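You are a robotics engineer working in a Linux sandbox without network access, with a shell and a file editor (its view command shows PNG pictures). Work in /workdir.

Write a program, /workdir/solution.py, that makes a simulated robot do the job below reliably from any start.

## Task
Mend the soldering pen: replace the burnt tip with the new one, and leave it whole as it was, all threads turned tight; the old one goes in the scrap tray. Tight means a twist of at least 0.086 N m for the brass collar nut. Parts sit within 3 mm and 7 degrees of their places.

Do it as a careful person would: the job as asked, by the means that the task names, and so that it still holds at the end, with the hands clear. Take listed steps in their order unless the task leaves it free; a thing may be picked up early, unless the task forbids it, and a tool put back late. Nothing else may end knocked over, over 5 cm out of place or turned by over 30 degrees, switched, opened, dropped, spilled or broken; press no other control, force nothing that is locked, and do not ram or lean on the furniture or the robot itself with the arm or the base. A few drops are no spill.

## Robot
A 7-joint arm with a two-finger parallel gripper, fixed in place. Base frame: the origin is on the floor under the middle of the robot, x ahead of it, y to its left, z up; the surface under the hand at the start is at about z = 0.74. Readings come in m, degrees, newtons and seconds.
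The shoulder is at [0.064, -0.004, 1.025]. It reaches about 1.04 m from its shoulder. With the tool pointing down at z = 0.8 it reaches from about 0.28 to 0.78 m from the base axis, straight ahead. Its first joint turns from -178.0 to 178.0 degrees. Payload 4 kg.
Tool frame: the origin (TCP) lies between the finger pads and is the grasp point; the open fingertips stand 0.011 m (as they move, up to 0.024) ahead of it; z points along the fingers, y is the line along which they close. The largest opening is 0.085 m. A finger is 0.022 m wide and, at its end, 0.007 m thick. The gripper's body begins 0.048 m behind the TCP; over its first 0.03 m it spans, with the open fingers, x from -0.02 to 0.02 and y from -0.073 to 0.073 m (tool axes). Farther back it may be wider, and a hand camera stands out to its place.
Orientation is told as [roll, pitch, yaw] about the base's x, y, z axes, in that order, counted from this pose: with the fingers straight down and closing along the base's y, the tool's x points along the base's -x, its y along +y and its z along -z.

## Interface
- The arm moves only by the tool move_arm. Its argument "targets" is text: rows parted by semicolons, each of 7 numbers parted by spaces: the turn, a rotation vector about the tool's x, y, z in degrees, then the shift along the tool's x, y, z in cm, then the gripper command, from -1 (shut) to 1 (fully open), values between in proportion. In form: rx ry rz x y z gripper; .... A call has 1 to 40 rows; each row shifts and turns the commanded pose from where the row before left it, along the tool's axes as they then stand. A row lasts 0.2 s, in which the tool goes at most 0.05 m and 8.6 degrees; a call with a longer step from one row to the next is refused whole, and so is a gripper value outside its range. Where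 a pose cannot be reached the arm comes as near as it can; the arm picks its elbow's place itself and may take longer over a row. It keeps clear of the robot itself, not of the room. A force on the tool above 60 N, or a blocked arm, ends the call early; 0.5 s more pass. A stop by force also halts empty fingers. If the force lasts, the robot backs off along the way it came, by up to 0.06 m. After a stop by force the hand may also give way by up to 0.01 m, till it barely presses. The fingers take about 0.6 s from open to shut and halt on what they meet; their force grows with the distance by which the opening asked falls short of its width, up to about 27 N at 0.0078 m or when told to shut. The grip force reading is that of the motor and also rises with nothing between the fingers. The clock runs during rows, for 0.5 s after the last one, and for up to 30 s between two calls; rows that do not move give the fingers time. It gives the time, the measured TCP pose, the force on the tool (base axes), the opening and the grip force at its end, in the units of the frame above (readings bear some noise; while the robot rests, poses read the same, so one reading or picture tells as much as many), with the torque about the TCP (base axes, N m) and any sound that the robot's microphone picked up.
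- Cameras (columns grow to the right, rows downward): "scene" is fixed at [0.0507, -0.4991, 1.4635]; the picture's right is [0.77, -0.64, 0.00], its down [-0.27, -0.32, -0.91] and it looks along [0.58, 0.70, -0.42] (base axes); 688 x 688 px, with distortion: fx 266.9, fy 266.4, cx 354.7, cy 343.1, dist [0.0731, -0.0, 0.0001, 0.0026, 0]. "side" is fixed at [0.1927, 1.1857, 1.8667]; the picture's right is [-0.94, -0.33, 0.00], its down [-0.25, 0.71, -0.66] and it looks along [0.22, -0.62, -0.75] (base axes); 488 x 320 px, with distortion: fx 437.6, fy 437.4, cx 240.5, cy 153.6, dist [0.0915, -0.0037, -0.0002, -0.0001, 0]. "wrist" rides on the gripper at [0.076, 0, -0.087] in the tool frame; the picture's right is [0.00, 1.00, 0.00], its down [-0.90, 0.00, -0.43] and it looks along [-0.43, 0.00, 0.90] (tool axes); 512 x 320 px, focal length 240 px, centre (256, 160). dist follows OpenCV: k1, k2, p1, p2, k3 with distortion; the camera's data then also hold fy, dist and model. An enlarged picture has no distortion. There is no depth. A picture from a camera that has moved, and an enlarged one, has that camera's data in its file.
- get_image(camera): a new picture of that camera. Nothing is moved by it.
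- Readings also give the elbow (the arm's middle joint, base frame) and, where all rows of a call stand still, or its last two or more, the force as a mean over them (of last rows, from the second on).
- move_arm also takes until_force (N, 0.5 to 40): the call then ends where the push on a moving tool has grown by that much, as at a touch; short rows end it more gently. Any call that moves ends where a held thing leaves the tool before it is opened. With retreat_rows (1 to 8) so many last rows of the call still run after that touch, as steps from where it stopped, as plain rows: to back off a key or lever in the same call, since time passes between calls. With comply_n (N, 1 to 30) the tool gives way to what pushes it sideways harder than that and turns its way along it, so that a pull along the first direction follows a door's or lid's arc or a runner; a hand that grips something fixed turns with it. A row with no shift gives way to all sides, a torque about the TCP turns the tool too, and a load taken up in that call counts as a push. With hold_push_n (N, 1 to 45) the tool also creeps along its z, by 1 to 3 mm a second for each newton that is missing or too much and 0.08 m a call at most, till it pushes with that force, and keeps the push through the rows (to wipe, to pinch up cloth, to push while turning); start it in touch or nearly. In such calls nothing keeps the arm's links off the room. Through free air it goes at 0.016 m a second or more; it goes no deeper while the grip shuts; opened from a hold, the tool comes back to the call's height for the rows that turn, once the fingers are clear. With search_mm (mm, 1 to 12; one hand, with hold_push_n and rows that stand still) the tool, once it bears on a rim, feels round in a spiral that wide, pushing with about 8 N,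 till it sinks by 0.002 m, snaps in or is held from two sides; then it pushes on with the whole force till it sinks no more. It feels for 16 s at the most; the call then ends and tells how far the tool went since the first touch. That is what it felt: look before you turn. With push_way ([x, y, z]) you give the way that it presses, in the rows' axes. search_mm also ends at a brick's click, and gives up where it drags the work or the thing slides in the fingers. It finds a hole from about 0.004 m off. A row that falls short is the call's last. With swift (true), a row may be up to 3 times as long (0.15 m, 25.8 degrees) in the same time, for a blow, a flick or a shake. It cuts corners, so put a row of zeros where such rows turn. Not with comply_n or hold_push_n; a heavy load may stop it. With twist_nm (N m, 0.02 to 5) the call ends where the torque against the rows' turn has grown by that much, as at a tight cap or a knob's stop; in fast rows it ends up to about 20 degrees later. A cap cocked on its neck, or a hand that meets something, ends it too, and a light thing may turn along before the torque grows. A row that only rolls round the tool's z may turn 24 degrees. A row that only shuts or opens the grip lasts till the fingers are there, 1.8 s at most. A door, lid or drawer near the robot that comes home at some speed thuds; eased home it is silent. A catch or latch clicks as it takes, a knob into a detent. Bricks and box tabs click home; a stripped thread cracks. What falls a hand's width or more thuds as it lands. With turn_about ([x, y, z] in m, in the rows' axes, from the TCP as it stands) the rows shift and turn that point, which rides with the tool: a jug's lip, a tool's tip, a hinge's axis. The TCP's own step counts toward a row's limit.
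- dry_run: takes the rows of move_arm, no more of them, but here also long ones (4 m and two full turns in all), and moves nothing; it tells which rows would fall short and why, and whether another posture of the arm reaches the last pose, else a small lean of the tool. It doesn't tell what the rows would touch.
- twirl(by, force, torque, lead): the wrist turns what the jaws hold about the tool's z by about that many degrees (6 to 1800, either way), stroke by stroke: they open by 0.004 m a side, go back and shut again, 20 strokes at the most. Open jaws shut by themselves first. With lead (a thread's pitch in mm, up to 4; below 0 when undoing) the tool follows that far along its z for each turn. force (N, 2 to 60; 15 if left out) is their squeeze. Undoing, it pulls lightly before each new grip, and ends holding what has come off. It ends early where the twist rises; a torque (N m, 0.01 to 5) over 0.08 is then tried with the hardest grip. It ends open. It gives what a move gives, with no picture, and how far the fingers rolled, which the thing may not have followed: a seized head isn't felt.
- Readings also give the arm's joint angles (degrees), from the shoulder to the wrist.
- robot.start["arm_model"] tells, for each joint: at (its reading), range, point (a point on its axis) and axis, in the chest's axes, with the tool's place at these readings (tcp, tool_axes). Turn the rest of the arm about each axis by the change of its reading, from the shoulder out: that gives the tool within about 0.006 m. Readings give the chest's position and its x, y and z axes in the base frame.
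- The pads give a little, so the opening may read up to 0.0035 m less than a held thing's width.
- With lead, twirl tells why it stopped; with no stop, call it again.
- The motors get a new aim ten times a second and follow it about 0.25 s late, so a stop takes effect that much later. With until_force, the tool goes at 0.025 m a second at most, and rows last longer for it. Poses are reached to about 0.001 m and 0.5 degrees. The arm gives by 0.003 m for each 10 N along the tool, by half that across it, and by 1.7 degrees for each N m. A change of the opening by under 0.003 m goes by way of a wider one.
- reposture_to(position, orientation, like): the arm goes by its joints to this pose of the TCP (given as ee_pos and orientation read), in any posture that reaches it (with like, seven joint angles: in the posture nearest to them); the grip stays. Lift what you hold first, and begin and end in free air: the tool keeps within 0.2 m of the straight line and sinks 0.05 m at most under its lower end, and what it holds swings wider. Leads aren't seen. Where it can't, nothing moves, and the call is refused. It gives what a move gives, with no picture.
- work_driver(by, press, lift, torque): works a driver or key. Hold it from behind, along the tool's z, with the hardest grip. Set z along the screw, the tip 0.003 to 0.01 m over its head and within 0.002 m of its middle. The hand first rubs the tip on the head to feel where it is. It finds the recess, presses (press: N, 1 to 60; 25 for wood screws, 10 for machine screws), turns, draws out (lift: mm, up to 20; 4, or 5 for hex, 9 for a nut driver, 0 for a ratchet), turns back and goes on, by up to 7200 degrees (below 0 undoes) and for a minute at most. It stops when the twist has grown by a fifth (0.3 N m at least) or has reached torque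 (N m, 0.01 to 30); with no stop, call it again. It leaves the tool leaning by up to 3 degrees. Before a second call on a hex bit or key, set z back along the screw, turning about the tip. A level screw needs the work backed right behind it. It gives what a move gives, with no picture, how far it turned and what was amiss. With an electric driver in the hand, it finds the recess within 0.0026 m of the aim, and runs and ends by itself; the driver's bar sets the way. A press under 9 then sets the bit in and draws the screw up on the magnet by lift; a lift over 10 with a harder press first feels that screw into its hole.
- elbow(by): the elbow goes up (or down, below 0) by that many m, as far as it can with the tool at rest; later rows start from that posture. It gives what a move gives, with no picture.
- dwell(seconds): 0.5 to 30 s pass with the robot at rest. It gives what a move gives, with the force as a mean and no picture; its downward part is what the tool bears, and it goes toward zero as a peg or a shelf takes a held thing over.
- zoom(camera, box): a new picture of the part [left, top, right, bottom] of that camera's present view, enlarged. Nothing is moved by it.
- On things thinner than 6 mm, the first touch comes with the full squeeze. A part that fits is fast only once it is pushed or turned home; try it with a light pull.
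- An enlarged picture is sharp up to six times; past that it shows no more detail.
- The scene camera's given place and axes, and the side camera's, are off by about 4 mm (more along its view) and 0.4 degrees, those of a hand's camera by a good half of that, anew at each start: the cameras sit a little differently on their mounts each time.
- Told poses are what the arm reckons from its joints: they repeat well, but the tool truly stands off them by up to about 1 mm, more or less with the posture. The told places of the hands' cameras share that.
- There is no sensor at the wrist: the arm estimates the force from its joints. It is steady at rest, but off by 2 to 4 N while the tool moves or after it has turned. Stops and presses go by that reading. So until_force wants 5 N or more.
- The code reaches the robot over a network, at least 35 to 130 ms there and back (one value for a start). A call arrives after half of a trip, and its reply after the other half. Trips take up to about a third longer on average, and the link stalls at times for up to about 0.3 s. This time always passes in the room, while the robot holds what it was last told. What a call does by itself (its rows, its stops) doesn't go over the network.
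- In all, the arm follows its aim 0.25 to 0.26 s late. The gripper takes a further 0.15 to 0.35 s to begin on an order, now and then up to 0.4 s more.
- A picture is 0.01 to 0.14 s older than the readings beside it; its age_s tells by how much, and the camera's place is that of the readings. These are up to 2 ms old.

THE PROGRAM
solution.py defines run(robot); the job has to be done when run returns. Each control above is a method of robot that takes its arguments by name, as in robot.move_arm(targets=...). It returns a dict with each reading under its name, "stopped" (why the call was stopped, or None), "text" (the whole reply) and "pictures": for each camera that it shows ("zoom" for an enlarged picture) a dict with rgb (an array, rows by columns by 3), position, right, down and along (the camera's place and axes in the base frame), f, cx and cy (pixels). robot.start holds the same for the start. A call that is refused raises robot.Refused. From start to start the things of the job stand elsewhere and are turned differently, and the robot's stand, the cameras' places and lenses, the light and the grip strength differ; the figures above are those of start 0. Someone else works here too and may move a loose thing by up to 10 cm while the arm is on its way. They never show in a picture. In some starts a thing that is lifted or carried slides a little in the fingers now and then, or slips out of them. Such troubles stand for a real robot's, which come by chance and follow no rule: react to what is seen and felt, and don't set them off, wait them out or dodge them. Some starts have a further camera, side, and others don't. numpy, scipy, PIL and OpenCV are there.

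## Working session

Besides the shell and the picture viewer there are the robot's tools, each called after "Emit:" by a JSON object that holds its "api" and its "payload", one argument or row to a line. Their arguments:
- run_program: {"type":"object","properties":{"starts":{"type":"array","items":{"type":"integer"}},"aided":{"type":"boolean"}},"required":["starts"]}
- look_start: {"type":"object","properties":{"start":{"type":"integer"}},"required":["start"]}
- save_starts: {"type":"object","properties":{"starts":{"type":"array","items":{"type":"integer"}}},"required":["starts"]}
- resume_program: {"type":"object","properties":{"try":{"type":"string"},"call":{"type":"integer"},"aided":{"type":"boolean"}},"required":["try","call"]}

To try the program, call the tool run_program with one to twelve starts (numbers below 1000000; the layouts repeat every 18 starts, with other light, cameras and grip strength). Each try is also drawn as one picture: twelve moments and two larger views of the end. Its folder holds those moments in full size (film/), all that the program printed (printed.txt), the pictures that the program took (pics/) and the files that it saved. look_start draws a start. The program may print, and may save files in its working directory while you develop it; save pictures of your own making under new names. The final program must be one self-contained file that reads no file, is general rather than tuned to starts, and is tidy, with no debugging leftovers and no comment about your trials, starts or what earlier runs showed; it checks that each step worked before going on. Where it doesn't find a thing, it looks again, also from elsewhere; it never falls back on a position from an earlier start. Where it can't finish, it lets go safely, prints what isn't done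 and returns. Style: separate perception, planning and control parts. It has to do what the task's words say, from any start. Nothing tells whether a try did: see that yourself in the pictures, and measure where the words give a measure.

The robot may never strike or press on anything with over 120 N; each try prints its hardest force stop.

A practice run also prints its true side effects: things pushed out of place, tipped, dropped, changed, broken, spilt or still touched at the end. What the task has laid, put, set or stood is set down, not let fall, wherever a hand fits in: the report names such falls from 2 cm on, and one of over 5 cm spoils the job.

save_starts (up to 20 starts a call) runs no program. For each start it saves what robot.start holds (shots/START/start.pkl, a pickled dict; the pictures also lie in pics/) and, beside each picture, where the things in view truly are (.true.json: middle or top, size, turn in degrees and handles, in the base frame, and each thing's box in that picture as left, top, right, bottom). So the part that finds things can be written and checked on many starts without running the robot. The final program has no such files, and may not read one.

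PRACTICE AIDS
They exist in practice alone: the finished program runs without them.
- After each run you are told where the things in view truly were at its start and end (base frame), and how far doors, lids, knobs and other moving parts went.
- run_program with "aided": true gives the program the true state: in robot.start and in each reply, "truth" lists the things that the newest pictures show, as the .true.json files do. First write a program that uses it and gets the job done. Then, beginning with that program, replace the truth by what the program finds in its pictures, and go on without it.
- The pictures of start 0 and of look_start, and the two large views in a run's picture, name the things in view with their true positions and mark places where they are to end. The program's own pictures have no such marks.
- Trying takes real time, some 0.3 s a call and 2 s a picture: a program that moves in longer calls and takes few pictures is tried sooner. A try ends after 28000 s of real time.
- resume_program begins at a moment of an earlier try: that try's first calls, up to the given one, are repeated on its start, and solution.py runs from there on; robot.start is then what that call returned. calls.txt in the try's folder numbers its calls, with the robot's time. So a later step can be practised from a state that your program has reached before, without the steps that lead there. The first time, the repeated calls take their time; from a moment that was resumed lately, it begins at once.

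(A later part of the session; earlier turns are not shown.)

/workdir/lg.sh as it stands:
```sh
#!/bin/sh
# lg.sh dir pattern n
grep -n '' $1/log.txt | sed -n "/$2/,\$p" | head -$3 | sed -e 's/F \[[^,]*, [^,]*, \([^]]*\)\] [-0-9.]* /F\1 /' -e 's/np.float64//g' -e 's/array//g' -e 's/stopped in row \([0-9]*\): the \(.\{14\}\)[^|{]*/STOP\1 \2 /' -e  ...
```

Emit:
{"api": "run_program", "payload": {
  "starts": [43,45,49,54,55,46],
  "aided": true
}}

```text
start 43: the program ran to its end; ended at 135 s after 91 calls; force stops 0; side effects: none; picture: runs/029_start43/film.png
truly, at the start (base frame, m): new tip middle [0.452, 0.327, 0.772], turned -87.0 degrees; steel barrel middle [0.55, 0.25, 0.902], turned -90.0 degrees; brass collar nut middle [0.55, 0.25, 0.875], turned -90.0 degrees; scrap top [0.535, 0.078, 0.744], turned -97.0 degrees
truly, at the end (base frame, m): new tip middle [0.377, 0.226, 0.744], turned -55.0 degrees; steel barrel middle [0.55, 0.25, 0.902], turned -90.0 degrees; brass collar nut middle [0.55, 0.25, 0.875], turned -90.0 degrees; scrap top [0.535, 0.078, 0.744], turned -97.0 degrees; wooden tip rest middle [0.522, 0.331, 0.751], turned -87.0 degrees; scrap tray middle [0.535, 0.078, 0.749], turned -97.0 degrees; blue patch plug middle [0.432, -0.066, 0.746], turned 0.0 degrees; tip leaflet middle [0.766, 0.213, 0.873], turned -86.0 degrees; red patch plug middle [0.526, -0.063, 0.746], turned 0.0 degrees; yellow patch plug middle [0.385, -0.076, 0.746], turned 0.0 degrees
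call 50 ([0.429, 0.271, 0.744], -63.0, 90) -> FAIL the fingers missed the lying new tip ([0.377, 0.226, 0.744], -55.0, 90)
end t 135.4 calls 91

start 45: the program ran to its end; ended at 466 s after 260 calls; force stops 0; side effects: none; picture: runs/029_start45/film.png
truly, at the start (base frame, m): new tip middle [0.312, 0.514, 0.772], turned -77.0 degrees; steel barrel middle [0.4, 0.4, 0.902], turned -90.0 degrees; brass collar nut middle [0.4, 0.4, 0.875], turned -90.0 degrees; burnt tip middle [0.4, 0.4, 0.922], turned -90.0 degrees; scrap top [0.287, 0.291, 0.744], turned -77.0 degrees; red patch plug middle [0.376, 0.087, 0.746], turned 0.0 degrees; scrap tray middle [0.287, 0.291, 0.749], turned -77.0 degrees; blue patch plug middle [0.282, 0.084, 0.746], turned 0.0 degrees; tip leaflet middle [0.667, 0.38, 0.873], turned -83.0 degrees; yellow patch plug middle [0.235, 0.074, 0.746], turned 0.0 degrees; black patch plug middle [0.423, -0.063, 0.746], turned 0.0 degrees
truly, at the end (base frame, m): new tip middle [0.36, 0.208, 0.762], turned -9.0 degrees; steel barrel middle [0.4, 0.4, 0.902], turned -90.0 degrees; brass collar nut middle [0.4, 0.4, 0.875], turned -90.0 degrees; scrap top [0.287, 0.291, 0.744], turned -77.0 degrees; scrap tray middle [0.287, 0.291, 0.749], turned -77.0 degrees; red patch plug middle [0.376, 0.087, 0.746], turned 0.0 degrees; blue patch plug middle [0.282, 0.084, 0.746], turned 0.0 degrees; yellow patch plug middle [0.235, 0.074, 0.746], turned 0.0 degrees; white patch plug middle [0.329, -0.066, 0.744], turned 0.0 degrees; black patch plug middle [0.423, -0.063, 0.746], turned 0.0 degrees; red patch lead middle [0.376, -0.085, 0.743]; blue patch lead middle [0.282, -0.085, 0.743]; wooden tip rest middle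 [0.381, 0.53, 0.751], turned -77.0 degrees; tip leaflet middle [0.667, 0.38, 0.873], turned -83.0 degrees; yellow patch lead middle [0.235, -0.16, 0.742]
call 50 ([0.322, 0.525, 0.754], -97.0, 90) -> ([0.362, 0.206, 0.762], -118.0, 0) [0.3612 0.2074 0.7399] 109 s
call 126 ([0.456, 0.277, 0.744], -66.0, 90) -> ([0.363, 0.207, 0.762], -136.0, 0) [0.363  0.2083 0.7399] 115 s
call 203 ([0.536, 0.243, 0.744], -130.0, 90) -> ([0.36, 0.208, 0.762], -9.0, 0) [0.3593 0.2095 0.7399] 117 s
end t 466.2 calls 260

start 49: the program ran to its end; ended at 271 s after 169 calls; force stops 0; side effects: none; picture: runs/029_start49/film.png
truly, at the start (base frame, m): new tip middle [0.326, 0.449, 0.772], turned -97.0 degrees; steel barrel middle [0.45, 0.3, 0.902], turned -90.0 degrees; brass collar nut middle [0.45, 0.3, 0.875], turned -90.0 degrees; burnt tip middle [0.45, 0.3, 0.922], turned -90.0 degrees; scrap top [0.352, 0.212, 0.744], turned -78.0 degrees; blue patch plug middle [0.332, -0.016, 0.746], turned 0.0 degrees; red patch plug middle [0.426, -0.013, 0.746], turned 0.0 degrees; scrap tray middle [0.352, 0.212, 0.749], turned -78.0 degrees; yellow patch plug middle [0.285, -0.026, 0.746], turned 0.0 degrees
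truly, at the end (base frame, m): new tip middle [0.254, 0.459, 0.744], turned 130.0 degrees; steel barrel middle [0.45, 0.3, 0.902], turned -90.0 degrees; brass collar nut middle [0.45, 0.3, 0.875], turned -90.0 degrees; scrap top [0.352, 0.212, 0.744], turned -78.0 degrees; wooden tip rest middle [0.395, 0.441, 0.751], turned -97.0 degrees; scrap tray middle [0.352, 0.212, 0.749], turned -78.0 degrees; blue staff t-shirt middle [0.41, 0.786, 0.784], its own corners (two of the hem, then the upper outer ends) [[0.422, 0.716, 0.741], [0.418, 0.927, 0.749], [0.472, 0.84, 0.741], [0.461, 0.801, 0.741]], the middle of its top edge [0.483, 0.856, 0.741], 14% lying open
call 50 ([0.337, 0.44, 0.754], 85.0, 90) -> ([0.292, 0.299, 0.762], 132.0, 0) [0.2916 0.2985 0.7398] 110 s
call 129 ([0.254, 0.459, 0.744], 130.0, 90) -> FAIL the fingers missed the lying new tip ([0.254, 0.459, 0.744], 130.0, 90)
end t 271.4 calls 169

start 54: the program ran to its end; ended at 195 s after 142 calls; force stops 0; side effects: none; picture: runs/029_start54/film.png
truly, at the start (base frame, m): new tip middle [0.461, 0.588, 0.772], turned -84.0 degrees; steel barrel middle [0.5, 0.45, 0.902], turned -90.0 degrees; brass collar nut middle [0.5, 0.45, 0.875], turned -90.0 degrees; burnt tip middle [0.5, 0.45, 0.922], turned -90.0 degrees; scrap top [0.395, 0.442, 0.744], turned -178.0 degrees
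truly, at the end (base frame, m): new tip middle [0.447, 0.299, 0.744], turned -124.0 degrees; steel barrel middle [0.5, 0.45, 0.902], turned -90.0 degrees; brass collar nut middle [0.5, 0.45, 0.875], turned -90.0 degrees; burnt tip middle [0.5, 0.45, 0.922], turned -90.0 degrees; scrap top [0.395, 0.442, 0.744], turned -178.0 degrees; blue patch plug middle [0.382, 0.134, 0.746], turned 0.0 degrees; yellow patch plug middle [0.335, 0.124, 0.746], turned 0.0 degrees; red patch plug middle [0.476, 0.137, 0.746], turned 0.0 degrees; scrap tray middle [0.395, 0.442, 0.749], turned -178.0 degrees; white patch plug middle [0.429, -0.016, 0.744], turned 0.0 degrees; blue patch lead middle [0.382, -0.035, 0.743]
call 51 ([0.447, 0.299, 0.744], -124.0, 90) -> FAIL the new tip was not found ([0.447, 0.299, 0.744], -124.0, 90)
end t 195.3 calls 142

start 55: the program ran to its end; ended at 254 s after 173 calls; force stops 0; side effects: none; picture: runs/029_start55/film.png
truly, at the start (base frame, m): new tip middle [0.308, 0.626, 0.772], turned -100.0 degrees; steel barrel middle [0.45, 0.45, 0.902], turned -90.0 degrees; brass collar nut middle [0.45, 0.45, 0.875], turned -90.0 degrees; burnt tip middle [0.45, 0.45, 0.922], turned -90.0 degrees; scrap top [0.416, 0.284, 0.744], turned -115.0 degrees; yellow patch plug middle [0.285, 0.124, 0.746], turned 0.0 degrees; scrap tray middle [0.416, 0.284, 0.749], turned -115.0 degrees; blue patch plug middle [0.332, 0.134, 0.746], turned 0.0 degrees
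truly, at the end (base frame, m): new tip middle [0.278, 0.279, 0.744], turned 82.0 degrees; steel barrel middle [0.45, 0.45, 0.902], turned -90.0 degrees; brass collar nut middle [0.45, 0.45, 0.875], turned -90.0 degrees; burnt tip middle [0.45, 0.45, 0.922], turned -90.0 degrees; scrap top [0.426, 0.29, 0.744], turned -119.0 degrees
call 51 ([0.279, 0.409, 0.744], -42.0, 90) -> FAIL the new tip was not found ([0.278, 0.279, 0.744], 82.0, 90)
end t 253.8 calls 173

start 46: the program crashed; ended at 70 s after 49 calls; force stops 0; side effects: none; picture: runs/029_start46/film.png
truly, at the start (base frame, m): new tip middle [0.374, 0.536, 0.772], turned -79.0 degrees; steel barrel middle [0.45, 0.4, 0.902], turned -90.0 degrees; brass collar nut middle [0.45, 0.4, 0.875], turned -90.0 degrees; burnt tip middle [0.45, 0.4, 0.922], turned -90.0 degrees; scrap top [0.348, 0.272, 0.744], turned -90.0 degrees; scrap tray middle [0.348, 0.272, 0.749], turned -90.0 degrees; blue patch plug middle [0.332, 0.084, 0.746], turned 0.0 degrees; yellow patch plug middle [0.285, 0.074, 0.746], turned 0.0 degrees
truly, at the end (base frame, m): new tip middle [0.514, 0.492, 0.744], turned -95.0 degrees; steel barrel middle [0.45, 0.4, 0.902], turned -90.0 degrees; brass collar nut middle [0.45, 0.4, 0.875], turned -90.0 degrees; scrap top [0.348, 0.272, 0.744], turned -90.0 degrees; wooden tip rest middle [0.443, 0.55, 0.751], turned -79.0 degrees; tip leaflet middle [0.693, 0.359, 0.873], turned -92.0 degrees; scrap tray middle [0.348, 0.272, 0.749], turned -90.0 degrees; blue staff t-shirt middle [0.41, 0.886, 0.784], its own corners (two of the hem, then the upper outer ends) [[0.422, 0.817, 0.741], [0.418, 1.027, 0.749], [0.471, 0.94, 0.741], [0.461, 0.901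, 0.741]], the middle of its top edge [0.483, 0.956, 0.741], 14% lying open; red patch plug middle [0.426, 0.087, 0.746], turned 0.0 degrees; blue patch plug middle [0.332, 0.084, 0.746], turned 0.0 degrees
Traceback (most recent call last):
  File "solution.py", line 1333, in run
    try: _run(spy); print('end t',spy.last['t'],'calls',spy.n)
         ~~~~^^^^^
  File "solution.py", line 1355, in _run
    job.release(0.018); arm.move(arm.aim-0.06*axes[:,2],step=0.02); arm.move(foot+0.15*UP,tool_axes(pl.yaw))
                        ~~~~~~~~^^^^^^^^^^^^^^^^^^^^^^^^^^^^^^^^^^
  File "solution.py", line 620, in move
    return self.send(self.rows_to(position, axes, step), touch)
           ~~~~~~~~~^^^^^^^^^^^^^^^^^^^^^^^^^^^^^^^^^^^^^^^^^^^
  File "solution.py", line 610, in send
    raise Setback(f"the arm did not get there ({stopped})")
<run_path>.Setback: the arm did not get there (out of reach, approached as far as the arm can)
```

```bash
cd /workdir && ./lg.sh runs/029_start43 '## shift_ly' 34 150 | grep -v 'dwel\|!!' | tail -14; echo; tail -32 runs/029_start49/log.txt | grep -v 'dwel\|!!' | sed -e 's/F \[[^,]*, [^,]*, \([^]]*\)\] [-0-9.]* /F\1 /' | cut -c1-130 | head -12; echo; ./lg.sh runs/029_start54 '## changed_spots' 40 170 | grep -v 'dwel\|move\|zoom' | head -16;echo;  ./lg.sh runs/029_start55 '## stand_up' 48 190 | grep -v 'dwel\|zoom' | cut -c1-210
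```

```text
130:75 move 113.4 [0.4392, 0.2741, 0.813] [-0.1, -0.1, -152.0] F3.9 w 0.018 0.1 [20, -18, 8] 
131:76 move 114.2 [0.4395, 0.2742, 0.793] [-0.1, -0.1, -152.0] F4.8 w 0.018 0.0 [18, -18, 9] | new ([0.388, 0.236, 0.744], -58.0, 90)
133:78 move 117.3 [0.4387, 0.2754, 0.7644] [-0.1, -0.1, -152.0] F0.4 w 0.018 0.0 [17, -20, 10] 6 
134:79 move 119.1 [0.4391, 0.2751, 0.7641] [-0.1, 0.0, -152.0] F0.9 w 0.0 20.5 [17, -20, 10] 
135:80 move 120.8 [0.4394, 0.2759, 0.7938] [-0.1, 0.1, -152.0] F-2.5 w 0.0 21.5 [18, -18, 8] 
136:81 move 121.9 [0.4387, 0.2752, 0.7934] [-0.1, 0.1, -152.0] F-2.2 w 0.018 0.2 [18, -18, 8] 
137:82 move 122.7 [0.4515, 0.2812, 0.7936] [-0.1, 0.0, -152.0] F-2.8 w 0.018 0.1 [20, -20, 9] 
139:84 move 125.7 [0.451, 0.2819, 0.7741] [-0.1, 0.1, -152.0] F2.9 w 0.018 0.1 [18, -20, 10] 6 STOP7 force on the t 
140:85 move 127.0 [0.4515, 0.2816, 0.7944] [-0.1, 0.1, -152.0] F0.3 w 0.018 0.1 [19, -19, 9] 
141:86 move 128.0 [0.427, 0.2683, 0.7944] [0.2, 0.0, -152.4] F0.1 w 0.018 0.0 [19, -19, 9] 
143:88 move 131.2 [0.4262, 0.2681, 0.7646] [0.2, -0.1, -152.4] F0.8 w 0.018 0.1 [18, -20, 10] 6 
144:89 move 132.4 [0.4262, 0.268, 0.7646] [0.2, -0.1, -152.4] F-0.1 w 0.0 21.0 [18, -20, 10] 
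145:90 move 134.1 [0.4267, 0.2684, 0.7943] [0.2, 0.0, -152.3] F-0.3 w 0.0 21.0 [19, -19, 8] 
146:91 move 135.4 [0.4267, 0.2684, 0.7942] [0.2, -0.1, -152.3] F-1.1 w 0.018 0.2 [19, -19, 8] 

## sight_lying [0.2364 0.5094 0.7398] 
147 move 236.5 [0.236, 0.5101, 0.8396] [0.0, -0.2, 27.0] F0.4 w 0.034 0.0 [-22, 18, 122]    
149 zoom [184, 103, 325, 191] 
   > locate_lying_tip (([0.2286, 0.5112, 0.7398]), (264.6218424666401), (0.5481657224745142))
## shift_lying new tip [0.2307 0.5336 0.7398] 264.6218424666401 [0.285  0.3097 0.7398] 138.66594783918208 
150 move 245.7 [0.2295, 0.5226, 0.8142] [0.1, -0.1, -95.3] F1.4 w 0.034 0.0 [2, -2, 14]    
## pinch new tip 
151 move 246.9 [0.2294, 0.522, 0.814] [0.1, -0.1, -95.4] F1.1 w 0.0179 0.0 [2, -2, 14]    
152 move 247.6 [0.2295, 0.5223, 0.7942] [0.1, -0.1, -95.4] F2.0 w 0.0179 0.1 [2, -2, 14]    
154 move 250.8 [0.2293, 0.5219, 0.764] [0.1, -0.1, -95.4] F3.4 w 0.0179 0.1 [2, -2, 14] 6   
155 move 252.0 [0.2292, 0.5218, 0.7638] [0.1, -0.1, -95.4] F0.1 w 0.0 25.4 [2, -2, 14]    
156 move 253.7 [0.2295, 0.5223, 0.7941] [0.2, 0.0, -95.4] F0.1 w 0.0 25.8 [2, -2, 14]    

99:## changed_spots new tip 
101:62 elbo 96.0 [0.4386, 0.4456, 1.1115] [0.2, -0.1, 7.4] F0.1 w 0.034 0.0 [-26, 19, 131] {'out of reach, approached as far as the arm can': 'row 1'} 
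102:63 get_image 
103: > find_board Board(centre=([0.3949, 0.4419, 0.7585]), angle=92, score=(0.9378663171700835))
104: > find_board Board(centre=([0.53 , 0.5933, 0.7505]), angle=5, score=(0.9394273523344675))
105: > find_changes [[0.4446 0.3033 0.7405] [0.4606 0.5813 0.7405]]
106:## examine new tip [0.4446 0.3033 0.7405] 
110: > locate_upright (([0.4199, 0.3103, 0.7405]), (0.23810075585324744))
111: > locate_lying_tip (([0.4463, 0.2997, 0.7405]), (327.6423948691241), (0.5160204713642844))
112:## stand_up new tip [0.4463 0.2997 0.7405] 
114:## search room to stand the tip up [0.5006 0.4493 0.9005] 
115:68 get_image 
116: > choose_swing (([0.3756, 0.3243, 0.7405]), (311.9096718026977))
117:## sight_lying [0.4463 0.2997 0.7405] 
121: > locate_lying_tip (([0.4464, 0.3006, 0.7405]), (327.35279853564924), (0.4560510705840134))
122:## examine new tip [0.4606 0.5813 0.7405] 

112:## stand_up new tip [0.2769 0.41 0.7403] 
113:67 move 98.1 [0.3832, 0.4351, 1.1084] [0.0, 0.0, 10.6] F0.6 w 0.0341 0.0 [-18, 10, 131] 
114:## search room to stand the tip up [0.4497 0.4504 0.9003] 
115:68 get_image 
116: > choose_swing (([0.3047, 0.2904, 0.7403]), (315.0419971215771))
117:## sight_lying [0.2769 0.41 0.7403] 
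118:69 move 101.7 [0.2765, 0.4091, 0.8383] [0.0, -0.1, 18.0] F1.3 w 0.0341 0.0 [-19, 16, 122] 
121: > locate_lying_tip (([0.2763, 0.411 , 0.7403]), (231.57382711134863), (0.5855435585873145))
122:## shift_lying new tip [0.2903 0.4287 0.7403] 231.57382711134863 [0.3047 0.2904 0.7403] 315.0419971215771 
123:72 move 111.8 [0.2827, 0.4189, 0.8127] [-0.4, 0.1, -128.6] F-3.7 w 0.0341 0.0 [6, -6, -5] 
124:## pinch new tip 
125:73 move 112.9 [0.2826, 0.4185, 0.8126] [-0.4, 0.1, -128.6] F-2.6 w 0.018 0.1 [6, -6, -5] 
126:74 move 113.7 [0.2825, 0.4185, 0.792] [-0.4, 0.0, -128.6] F-3.2 w 0.018 0.0 [6, -6, -5] 
128:76 move 116.8 [0.2832, 0.4198, 0.7644] [0.1, 0.0, -128.6] F3.9 w 0.0176 0.0 [6, -6, -5] 6 
129:77 move 118.2 [0.283, 0.4203, 0.7645] [0.0, 0.0, -128.6] F4.2 w 0.0079 34.6 [5, -6, -5] | new ([0.276, 0.411, 0.744], -38.0, 90)
130:78 move 119.9 [0.2828, 0.4189, 0.7945] [0.1, 0.1, -128.6] F-1.4 w 0.0079 34.8 [6, -6, -5] | new ([0.276, 0.41, 0.774], -38.0, 91)
131:79 move 128.5 [0.3047, 0.2903, 0.8783] [-0.2, -0.1, -44.9] F3.5 w 0.0079 34.4 [-4, 2, 83] | new ([0.313, 0.282, 0.858], 45.0, 90)
132:80 move 130.3 [0.3052, 0.2905, 0.7935] [-0.2, -0.1, -45.0] F3.0 w 0.0079 35.0 [-3, 3, 82] | new ([0.313, 0.282, 0.773], 45.0, 90)
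133:## set_down [0.3047 0.2904 0.7638] 
134:81 move 131.1 [0.3045, 0.2901, 0.7838] [-0.2, -0.1, -45.0] F3.8 w 0.0079 34.5 [-3, 3, 82] | new ([0.313, 0.282, 0.763], 45.0, 90)
136:83 move 134.4 [0.3051, 0.2906, 0.7644] [-0.2, -0.1, -44.9] F1.2 w 0.0079 34.5 [-3, 4, 82] 6 STOP8 force on the t | new ([0.313, 0.283, 0.744], 45.0, 90)
137:84 move 135.6 [0.3051, 0.2907, 0.7644] [-0.2, -0.1, -44.9] F0.2 w 0.0337 0.0 [-2, 4, 82] | new ([0.314, 0.283, 0.744], 45.0, 90)
138:85 move 136.9 [0.3048, 0.2898, 0.8442] [0.1, 0.0, -45.0] F-1.7 w 0.0337 0.0 [-5, 4, 82] 
139:## sight_lying [0.3118 0.2833 0.7403] 
140:86 move 141.4 [0.3112, 0.2824, 0.8402] [0.3, 0.1, 4.2] F3.7 w 0.0337 0.0 [-9, 6, 130] 
143: > locate_lying_tip (([0.312 , 0.2841, 0.7403]), (127.73989926105183), (0.4918485948888622))
144:## swing_upright new tip [0.3258 0.2663 0.7403] 127.73989926105183 
145:89 move 153.0 [0.3074, 0.2896, 0.9026] [-0.1, -0.2, 127.7] F-3.1 w 0.0337 0.1 [16, -8, -94] 
146:90 move 153.7 [0.3069, 0.2897, 0.8623] [-0.1, -0.2, 127.7] F-2.1 w 0.0337 0.1 [17, -11, -91] 
147:## pinch new tip 
148:91 move 154.8 [0.307, 0.2899, 0.8627] [-0.2, -0.2, 127.7] F-1.8 w 0.0176 0.1 [17, -11, -91] 
149:92 move 156.9 [0.3068, 0.2904, 0.7931] [-0.7, 54.8, 127.1] F-3.0 w 0.0176 0.1 [36, 13, -134] 
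151:94 move 160.1 [0.3071, 0.2901, 0.7631] [0.2, 54.8, 127.9] F1.3 w 0.0176 0.1 [35, 12, -135] 6 
152:95 move 161.7 [0.3072, 0.29, 0.7632] [0.2, 54.8, 127.9] F0.4 w 0.0079 34.6 [35, 12, -135] | new ([0.313, 0.283, 0.744], 40.0, 90)
153:96 move 163.4 [0.307, 0.2899, 0.7932] [0.2, 54.8, 127.8] F-0.7 w 0.0079 35.1 [36, 13, -134] | new ([0.313, 0.283, 0.774], 40.0, 90)
154:## set_down [0.3371 0.2517 0.7708] 
155:97 move 166.3 [0.3379, 0.2518, 0.7909] [-0.1, -35.1, 128.1] F1.3 w 0.0079 35.6 [-24, -26, -47] | new ([0.327, 0.267, 0.782], 74.0, 177)
157:99 move 169.5 [0.3376, 0.2514, 0.7769] [0.0, -35.1, 128.0] F1.0 w 0.0079 35.2 [-24, -26, -46] 6 STOP8 force on the t | new ([0.326, 0.266, 0.768], 74.0, 178) | tray ([0.417, 0.285, 0.749
158:100 move 170.8 [0.3366, 0.2523, 0.7766] [0.0, -35.1, 127.5] F0.1 w 0.0343 0.0 [-24, -27, -46] | new ([0.278, 0.279, 0.744], 82.0, 90) | tray ([0.426, 0.29, 0.749], -119.0, 0)
159:101 move 172.2 [0.3363, 0.2518, 0.8509] [0.0, -34.9, 127.5] F-0.9 w 0.0343 0.0 [-24, -27, -51] 
```

```bash
cd /workdir && wc -l src/*.py && cat src/a_head.py src/b_per.py
```

```text
   81 src/a_head.py
  351 src/b_per.py
  104 src/c_plan.py
  144 src/d_ctl.py
  602 src/e_job.py
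   52 src/z_dev.py
 1334 total
"""Replace the burnt tip of a soldering pen that stands upright in a clamp.

The collar nut is undone, the barrel is lifted off with the nut hanging on its
flange and stood on the bench, the burnt tip goes into the scrap tray, the new
tip onto the heater pin, the barrel back over it, and the nut is turned tight.

Lengths are in metres and angles in degrees unless a name or comment says otherwise.
"""
import copy
from collections import namedtuple
from contextlib import suppress

import cv2
import numpy as np
from scipy.spatial.transform import Rotation

# ----------------------------------------------------------------------------
# The robot and the equipment
# ----------------------------------------------------------------------------

UP = np.array([0.0, 0.0, 1.0])
TOOL_DOWN = np.diag([-1.0, 1.0, -1.0])
CAMERA_PLACE = np.array([0.0758, 0.0, -0.0866])     # in the tool frame
CAMERA_AXES = np.array([[0, 1, 0], [-0.9027, 0, -0.4303], [-0.4303, 0, 0.9027]]).T
FULL_OPENING = 0.085
WORK_OPENING = 0.034
FULL_SQUEEZE = 0.0078           # shortfall of the opening that gives the hardest grip
FINGER_LENGTH = 0.0235          # from the TCP to the ends of nearly shut fingers
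FINGER_WIDTH = 0.022
BENCH_HEIGHT = 0.74             # nominal; measured again on the pen

# Turned parts from their foot upward, in mm: (radius, height, edges), where the
# edges to look for are "o", the rim at this height, and "|", the flank above it.
HANDLE = [(11.4, -45.0, "o"), (8.6, -34.0, ""), (7.5, -33.6, "o"), (7.5, -24.2, "")]
NUT = [(11.1, 0.0, "o"), (10.7, 10.5, ""), (10.75, 12.9, "o")]
BARREL = [(5.7, 0.0, "|"), (5.6, 49.0, ""), (5.45, 51.3, "o"), (3.17, 51.35, "o")]
BARREL_MOUTH = BARREL[1:]
TIP = [(4.0, 0.0, "o|"), (4.0, 24.1, "o"), (2.8, 25.2, "o|"), (2.75, 32.9, "o|"), (0.72, 45.1, "o")]
TIP_POINT = [(2.8, 25.2, ""), *TIP[-2:]]
TIP_SIDE = [TIP[0], (4.0, 24.1, "|"), (2.8, 25.2, "|"), (2.75, 32.9, "|"), (0.72, 45.1, "")]

# Heights on the pen count from the seat, the step on which the tip stands.
SEAT_OVER_BENCH = 0.160
NUT_FOOT = -0.031
BARREL_FOOT = -0.024
PIN_TOP = 0.019
TIP_LENGTH, TIP_WIDTH = 0.045, 0.008
NUT_SAG = 0.007                 # how far the nut hangs below a lifted barrel's foot
NUT_WIDTH = 0.0206
PITCH = 0.001
THREAD_LENGTH = 0.006
TIGHT_TORQUE = 0.086            # N m
SLIP_LEVER = 0.01               # twist at which the pads slip round the nut, per newton of squeeze

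REST_SIZE, REST_TOP, TIP_PEG, PEG_HEIGHT = (0.19, 0.056), 0.010, 0.070, 0.012
TRAY_SIZE, TRAY_FLOOR, TRAY_RIM = (0.13, 0.10), 0.004, 0.018


def unit(vector):
    vector = np.asarray(vector, float)
    return vector / np.linalg.norm(vector, axis=-1, keepdims=True)


def level(angle):
    """The horizontal unit vector with this heading."""
    return np.array([np.cos(np.radians(angle)), np.sin(np.radians(angle)), 0.0])


def heading(vector):
    return np.degrees(np.arctan2(vector[1], vector[0]))


def at_height(point, z):
    return np.array([point[0], point[1], z])


def apart(first, second):
    """Distance in the ground plan."""
    return np.linalg.norm(np.asarray(first)[..., :2] - np.asarray(second)[..., :2], axis=-1)


# ----------------------------------------------------------------------------
# Perception
# ----------------------------------------------------------------------------

Outline = namedtuple("Outline", "pixels normals visible")
Board = namedtuple("Board", "centre angle score")
MOUNT_SPREAD = (0.003, 0.003, 0.006, 0.003, 0.003, 0.003)   # m and rad, in the camera's axes


class View:
    """A picture of the hand camera, with the camera's and the tool's pose."""

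    def __init__(self, picture):
        self.rgb = np.asarray(picture["rgb"], np.float32)
        self.tone = cv2.GaussianBlur(np.sqrt(self.rgb + 8), (0, 0), 1.0)
        self.eye = np.array(picture["position"], float)
        axes = np.transpose([picture[name] for name in ("right", "down", "along")])
        self.axes = Rotation.from_matrix(axes).as_matrix()
        self.focal = picture["f"]
        self.centre = np.array([picture["cx"], picture["cy"]]) - 0.5
        self.tool_axes = self.axes @ CAMERA_AXES.T
        self.tcp = self.eye - self.tool_axes @ CAMERA_PLACE
        self.gradients = {}

    def corrected(self, mount_error):
        """This view with the camera shifted (3 values) and turned (3, rad) in its own axes."""
        view = copy.copy(self)
        view.eye = self.eye + self.axes @ mount_error[:3]
        view.axes = self.axes @ Rotation.from_rotvec(mount_error[3:6]).as_matrix()
        return view

    def project(self, points):
        local = (np.asarray(points) - self.eye) @ self.axes
        return self.centre + self.focal * local[..., :2] / np.maximum(local[..., 2:], 1e-3)

    def outline(self, points, tangents, visible=True):
        pixels = self.project(points)
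        along = unit(self.project(points + 1e-4 * tangents) - pixels)
        inside = ((pixels > 3) & (pixels < np.array(self.rgb.shape[1::-1]) - 4)).all(1)
        return Outline(pixels, along[:, ::-1] * [-1, 1], inside & visible)

    def edge_strength(self, pixels, normals, blur):
        """How clearly (0 to 1) an edge runs across each normal."""
        if blur not in self.gradients:
            tone = cv2.GaussianBlur(self.tone, (0, 0), blur)
            self.gradients[blur] = [cv2.Sobel(tone, -1, *way, scale=1 / 8) for way in ((1, 0), (0, 1))]
        gx, gy = (sample(gradient, pixels) for gradient in self.gradients[blur])
        nx, ny = normals[:, :1], normals[:, 1:]
        across = np.linalg.norm(gx * nx + gy * ny, axis=-1)
        along = np.linalg.norm(gx * ny - gy * nx, axis=-1)
        return np.tanh(np.maximum(across - 1.5 * along, 0) / 0.25)

    def edge_offsets(self, pixels, normals, reach):
        """Distance along each normal to the best edge within reach, and its weight."""
        steps = np.arange(-reach - 1, reach + 1.1, 0.5)
        line = sample(self.tone, pixels[:, None] + steps[:, None] * normals[:, None], cv2.BORDER_REPLICATE)
        slope = np.linalg.norm(line[:, 2:] - line[:, :-2], axis=-1)
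        before, peak, after, steps = slope[:, :-2], slope[:, 1:-1], slope[:, 2:], steps[2:-2]
        merit = ((peak >= before) & (peak > after)) * np.sqrt(peak) * np.exp(-0.5 * (steps / reach) ** 2)
        best = np.arange(len(merit)), merit.argmax(1)
        before, peak, after = before[best], peak[best], after[best]
        refinement = np.clip((before - after) / np.minimum(before - 2 * peak + after, -1e-6), -1, 1)
        return steps[best[1]] + refinement / 4, (merit[best] > 0) * ramp(peak, 0.08, 0.4)


def sample(image, pixels, border=cv2.BORDER_CONSTANT):
    grid = pixels.reshape(len(pixels), -1, 2).astype(np.float32)
    values = cv2.remap(image, grid, None, cv2.INTER_LINEAR, borderMode=border)
    return values.reshape(*pixels.shape[:-1], *image.shape[2:])


def ramp(value, zero, one):
    return np.clip((value - zero) / (one - zero), 0, 1)


def profile_edges(profile, eye):
    """Edge points and tangents of a turned part about z, seen from eye = (x, 0, z)."""
    points, tangents = [], []
    for (radius, height, edges), above in zip(profile, profile[1:] + [None]):
        if "o" in edges:
            angle = np.linspace(0, 2 * np.pi, int(8 * radius) + 10, endpoint=False)
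            points.append(np.c_[radius * np.cos(angle), radius * np.sin(angle), height + 0 * angle])
            tangents.append(np.c_[-np.sin(angle), np.cos(angle), 0 * angle])
        if "|" in edges:
            taper = (above[0] - radius) / (above[1] - height)
            cos = np.clip((radius + taper * (eye[2] - height)) / eye[0], -0.99, 0.99)
            share = np.linspace(0.08, 0.92, int((above[1] - height) / 1.6) + 2)[:, None]
            for sin in np.sqrt(1 - cos ** 2) * np.array([-1, 1]):
                low, high = (np.array([r * cos, r * sin, z]) for r, z in ((radius, height), above[:2]))
                points.append(low + share * (high - low))
                tangents.append(unit(high - low) + 0 * share)
    return np.vstack(points), np.vstack(tangents)


def turned_outline(view, parts, origin, axis=UP, screens=()):
    """Outline of coaxial parts, each (profile, height over origin); screens only hide them."""
    height = (view.eye - origin) @ axis
    front = view.eye - origin - height * axis
    frame = np.array([unit(front), np.cross(axis, unit(front)), axis])
    eye = 1000 * np.array([np.linalg.norm(front), 0, height])
    edges = [profile_edges(profile, eye - 1000 * lift * UP) for profile, lift in parts]
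    points = np.vstack([edge[0] + 1000 * lift * UP for edge, (_, lift) in zip(edges, parts)])
    tangents = np.vstack([edge[1] for edge in edges])
    sight = points[:, None] + unit(eye - points)[:, None] * np.arange(0.7, 60, 0.7)[:, None]
    off_axis = np.hypot(sight[..., 0], sight[..., 1])
    visible = np.ones(len(points), bool)
    for profile, lift in (*parts, *screens):
        radii, heights, _ = zip(*profile)
        solid = np.interp(sight[..., 2] - 1000 * lift, heights, radii, left=0, right=0)
        visible &= (off_axis > solid - 0.05).all(1)
    return view.outline(origin + points @ frame / 1000, tangents @ frame, visible)


def pads_outline(view):
    """Outline of the plates behind the finger pads, at the working opening."""
    inner, outer, back, front = 0.0187, 0.0238, -0.0141, 0.0199
    lengthwise = [(y, z, 0, 1) for y in (inner, outer) for z in np.linspace(back, front, 16)[1:-1]]
    crosswise = [(y, z, 1, 0) for z in (back, front) for y in np.linspace(inner, outer, 12)[2:-2]]
    rows = np.array([(0.011, side * y, z, 0, dy, dz) for y, z, dy, dz in lengthwise + crosswise for side in (-1, 1)])
    return view.outline(view.tcp + rows[:, :3] @ view.tool_axes.T, rows[:, 3:] @ view.tool_axes.T)


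def match(view, outline, blur=0.5):
    """How well (0 to 1) the picture bears out an outline."""
    pixels, normals, visible = outline
    return view.edge_strength(pixels[visible], normals[visible], blur).mean() if visible.sum() > 20 else 0.0


def best_shift(view, outline, reach):
    """The shift within reach (pixels) that lays an outline on the picture's edges."""
    pixels, normals, visible = outline
    if not visible.any():
        return np.zeros(2)
    steps = np.arange(-reach, reach + 1, 2.0)
    shifts = np.stack(np.meshgrid(steps, steps), -1).reshape(-1, 2)
    return shifts[view.edge_strength(pixels[visible] + shifts[:, None], normals[visible], 1.3).mean(1).argmax()]


def fit_outline(views, model, guess, spread, search=0):
    """Fit the values of model(view, values) to the edges; returns them and the worst view's match.

    spread is how far each value may plausibly be from its guess; search is the
    reach, in pixels, of a coarse search that comes first.
    """
    guess, spread = np.array(guess, float), np.array(spread, float)
    values = guess.copy()
    for reach in [None] * bool(search) + [5, 4, 3, 2.5, 2.5]:
        rows, errors = [np.eye(len(values))], [(guess - values) / spread]
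        for view in views:
            pixels, normals, visible = outline = model(view, values)
            if reach is None:
                offsets, weights = normals @ best_shift(view, outline, search), 1.0
            else:
                offsets, weights = view.edge_offsets(pixels, normals, reach)
                weights = weights / np.hypot(1, 2 * offsets / reach)
            weights = 0.2 * weights * visible
            slopes = [100 * ((model(view, values + step).pixels - pixels) * normals).sum(1)
                      for step in np.diag(spread / 100)]
            rows.append(weights[:, None] * np.transpose(slopes))
            errors.append(weights * offsets)
        values += spread * np.linalg.lstsq(np.vstack(rows), np.concatenate(errors), rcond=None)[0]
    return values, min(match(view, model(view, values)) for view in views)


def whole_pen(nut_rise=0.0):
    return [(HANDLE, 0.0), (NUT, NUT_FOOT + nut_rise), (BARREL, BARREL_FOOT), (TIP, 0.0)]


def calibrate_on_pads(view):
    """The camera's mounting error from an uncorrected view of the fingers, and the match."""
    def model(view, values):
        return pads_outline(view.corrected(values))

    guesses = [(0, 0, along, 0, 0, 0) for along in np.arange(-0.015, 0.016, 0.003)]
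    return max((fit_outline([view], model, guess, MOUNT_SPREAD, search=44) for guess in guesses),
               key=lambda fit: fit[1])


def calibrate_on_pen(pads_view, pen_views, mount_error, seat):
    """A better mounting error and the pen's seat from uncorrected views all round it, and the match."""
    def model(view, values):
        if view is pads_view:
            return pads_outline(view.corrected(values))
        return turned_outline(view.corrected(values), whole_pen(), values[6:])

    values, quality = fit_outline([pads_view, *pen_views], model, [*mount_error, *seat],
                                  [*MOUNT_SPREAD, 0.01, 0.01, 0.01], search=44)
    return values[:6], values[6:], quality


def locate_upright(view, parts, guess, search, screens=()):
    """Where upright parts stand, at the height of the guess and within search of it; and the match."""
    def model(view, xy):
        return turned_outline(view, parts, at_height(xy, guess[2]), screens=screens)

    reach = search * view.focal / np.linalg.norm(view.eye - guess)
    xy, quality = fit_outline([view], model, guess[:2], [0.02, 0.02], reach)
    return at_height(xy, guess[2]), quality


def locate_lying_tip(view, guess, search):
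    """The ground point under the middle of a tip lying within search of the guess, its heading, and the match."""
    def model(view, values):
        middle = at_height(values, guess[2] + TIP_WIDTH / 2)
        return turned_outline(view, [(TIP_SIDE, -TIP_LENGTH / 2)], middle, level(values[2]))

    reach = search * view.focal / np.linalg.norm(view.eye - guess)
    values, quality = max((fit_outline([view], model, (*guess[:2], angle), (0.02, 0.02, 10), reach)
                           for angle in range(0, 360, 8)), key=lambda fit: fit[1])
    return at_height(values, guess[2]), values[2], quality


def scan_height(view, model, heights):
    """Fits (height, match) of model(view, (height, x, y)), from the likeliest of these heights."""
    rough = np.array([match(view, model(view, (height, 0, 0)), blur=1.3) for height in heights])
    peaks = [index for index in np.argsort(-rough) if rough[index] == rough[max(index - 4, 0):index + 5].max()]
    fits = [fit_outline([view], model, (heights[index], 0, 0), (0.003, 0.0003, 0.0003)) for index in peaks[:4]]
    return [(values[0], quality) for values, quality in fits]


def measure_nut_rise(view, seat):
    """How far the nut stands above its tight place, and the match."""
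    def model(view, values):
        parts = whole_pen(values[0])
        return turned_outline(view, parts[:2], seat + [*values[1:], 0], screens=parts[2:])

    return max(scan_height(view, model, np.arange(-0.001, 0.012, 0.0005)), key=lambda fit: fit[1])


def measure_hang(view, top, expected):
    """How far the foot of a held part is ahead of the TCP, going by the outline of its top; and the match.

    Reflections on the part's body can look like its top, so of two like fits the upper one counts.
    """
    def model(view, values):
        foot = view.tcp + view.tool_axes @ [*values[1:], values[0]]
        return turned_outline(view, [(top, 0.0)], foot, -view.tool_axes[:, 2])

    fits = scan_height(view, model, expected + np.arange(-0.008, 0.036, 0.0005))
    return max(fits, key=lambda fit: fit[1] - 8 * fit[0])


class Colours:
    """Soft masks of the materials in a wide view, judged against the white of the bench."""

    def __init__(self, view):
        pixels = view.rgb[::4, ::4].reshape(-1, 3) + 1
        pale = pixels[pixels.min(1) >= min(0.7, np.median(pixels.min(1) / pixels.max(1))) * pixels.max(1)]
        white = np.median(pale[pale.sum(1) >= np.percentile(pale.sum(1), 60)], axis=0)
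        relative = cv2.GaussianBlur(view.rgb + 1, (0, 0), 0.7) / white
        light = relative.mean(2)
        green, blue = relative[..., 1] / relative[..., 0], relative[..., 2] / relative[..., 0]
        slope = np.hypot(cv2.Sobel(light, -1, 1, 0), cv2.Sobel(light, -1, 0, 1)) / 8
        self.red = ramp(green, 0.66, 0.56) * ramp(blue, 0.75, 0.62)
        self.yellow = ramp(blue, 0.52, 0.38) * ramp(green, 0.52, 0.62)
        self.wood = ramp(blue, 0.3, 0.4) * ramp(blue, 0.8, 0.68) * ramp(green, 0.58, 0.66)
        self.dark = ramp(light, 0.62, 0.48) * ramp(blue, 0.65, 0.8)
        self.bench = ((abs(blue - 1) < 0.12) & (light > 0.62) & (slope < 0.035)).astype(np.float32)


def ground_grid(centre, half, cell, angle=0.0):
    """A square grid of points at the height of centre; its first index runs along the heading angle."""
    steps = np.arange(-half, half + cell / 2, cell)
    return centre + steps[:, None, None] * level(angle) + steps[None, :, None] * level(angle + 90)


def pen_likeness(view, grid):
    """For each bench point, how much the view shows a slim yellow handle on a dark clamp there."""
    colours = Colours(view)
    across = np.cross(UP, unit((view.eye - grid) * [1, 1, 0] + 1e-9))

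    def mean(mask, offsets):
        return np.mean([sample(mask, view.project(grid + offset)) for offset in offsets], axis=0)

    heights = [z * UP for z in (0.05, 0.06, 0.07, 0.08, 0.09, 0.125)]
    handle = mean(colours.yellow, [z + side * across for z in heights for side in (-0.005, 0.005)])
    beside = mean(colours.yellow, [z + side * across for z in heights for side in (-0.02, 0.02)])
    clamp = mean(colours.dark, [0.028 * level(angle) for angle in range(0, 360, 30)])
    around = mean(colours.dark, [0.07 * level(angle) for angle in range(0, 360, 30)])
    return np.maximum(handle - beside, 0) * np.maximum(clamp - around, 0)


def find_pen(view, near):
    """The likeliest seat of a pen within 0.6 m of a point, or None."""
    grid = ground_grid(at_height(near, BENCH_HEIGHT), 0.6, 0.004)
    likeness = pen_likeness(view, grid)
    if likeness.max() < 0.15:
        return None
    return grid[np.unravel_index(likeness.argmax(), likeness.shape)] + SEAT_OVER_BENCH * UP


def find_board(view, mask, size, near):
    """The rectangle of this size, at the height of near, that best fills a mask and ends with it."""
    def best_at(centre, half, cell, angle):
        grid = ground_grid(centre, half, cell, angle)
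        plan = sample(mask, view.project(grid))
        inner = [2 * round(length / cell / 2 - 0.5) + 1 for length in size[::-1]]
        outer = [count + 2 * round(0.012 / cell) for count in inner]
        within, total = (cv2.boxFilter(plan, -1, tuple(box), normalize=False, borderType=cv2.BORDER_REPLICATE)
                         for box in (inner, outer))
        score = within / np.prod(inner) - 1.5 * (total - within) / (np.prod(outer) - np.prod(inner))
        return Board(grid[np.unravel_index(score.argmax(), score.shape)], angle, score.max())

    rough = max((best_at(near, 0.45, 0.004, angle) for angle in range(0, 180, 6)), key=lambda board: board.score)
    return max((best_at(rough.centre, 0.14, 0.001, rough.angle + turn) for turn in range(-5, 6)),
               key=lambda board: board.score)


def covers(board, size, points):
    """Whether a board of this size lies under these points."""
    along, across = (abs((points - board.centre) @ level(board.angle + turn)) for turn in (0, 90))
    return (along < size[0] / 2) & (across < size[1] / 2)


def find_tray(view, bench):
    tray = find_board(view, Colours(view).red, TRAY_SIZE, at_height(view.tcp, bench + TRAY_RIM))
    return tray if tray.score > 0.5 else None


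def find_rest(view, bench):
    rest = find_board(view, Colours(view).wood, REST_SIZE, at_height(view.tcp, bench + REST_TOP))
    return rest if rest.score > 0.5 else None


def free_room(view, grid):
    """For each point of a bench grid, the distance to the nearest spot that is not bare bench."""
    bare = np.pad(sample(Colours(view).bench, view.project(grid)) > 0.5, 1)
    return cv2.distanceTransform(bare.astype(np.uint8), cv2.DIST_L2, 5)[1:-1, 1:-1] * apart(grid[0, 0], grid[0, 1])


def find_changes(before, after, grid, clear):
    """The few points of a bench grid, among its clear ones, at which two views from one place differ most."""
    old, new = (sample(view.tone, view.project(grid), cv2.BORDER_REPLICATE) for view in (before, after))
    new *= np.median(before.tone / after.tone, axis=(0, 1))
    change = np.maximum(new - cv2.dilate(old, None), cv2.erode(old, None) - new).max(-1)
    spot = cv2.GaussianBlur(ramp(change, 0.2, 1.0) * clear, (0, 0), 4)
    spot -= cv2.GaussianBlur(spot, (0, 0), 12)
    peaks = (spot == cv2.dilate(spot, np.ones((21, 21)))) & (spot > 0.025)
    return grid[peaks][np.argsort(-spot[peaks])[:8]]


def find_scrapped_tip(view, bench):
    """The middle of a black thing as large as a tip on the tray's floor, or None."""
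    tray = find_tray(view, bench)
    if tray is None:
        return None
    floor = ground_grid(at_height(tray.centre, bench + TRAY_FLOOR), TRAY_SIZE[0] / 2, 0.001, tray.angle)
    black = covers(tray, TRAY_SIZE, floor) & (sample(Colours(view).dark, view.project(floor)) > 0.2)
    return floor[black].mean(0) if 40 < black.sum() < 600 else None
```

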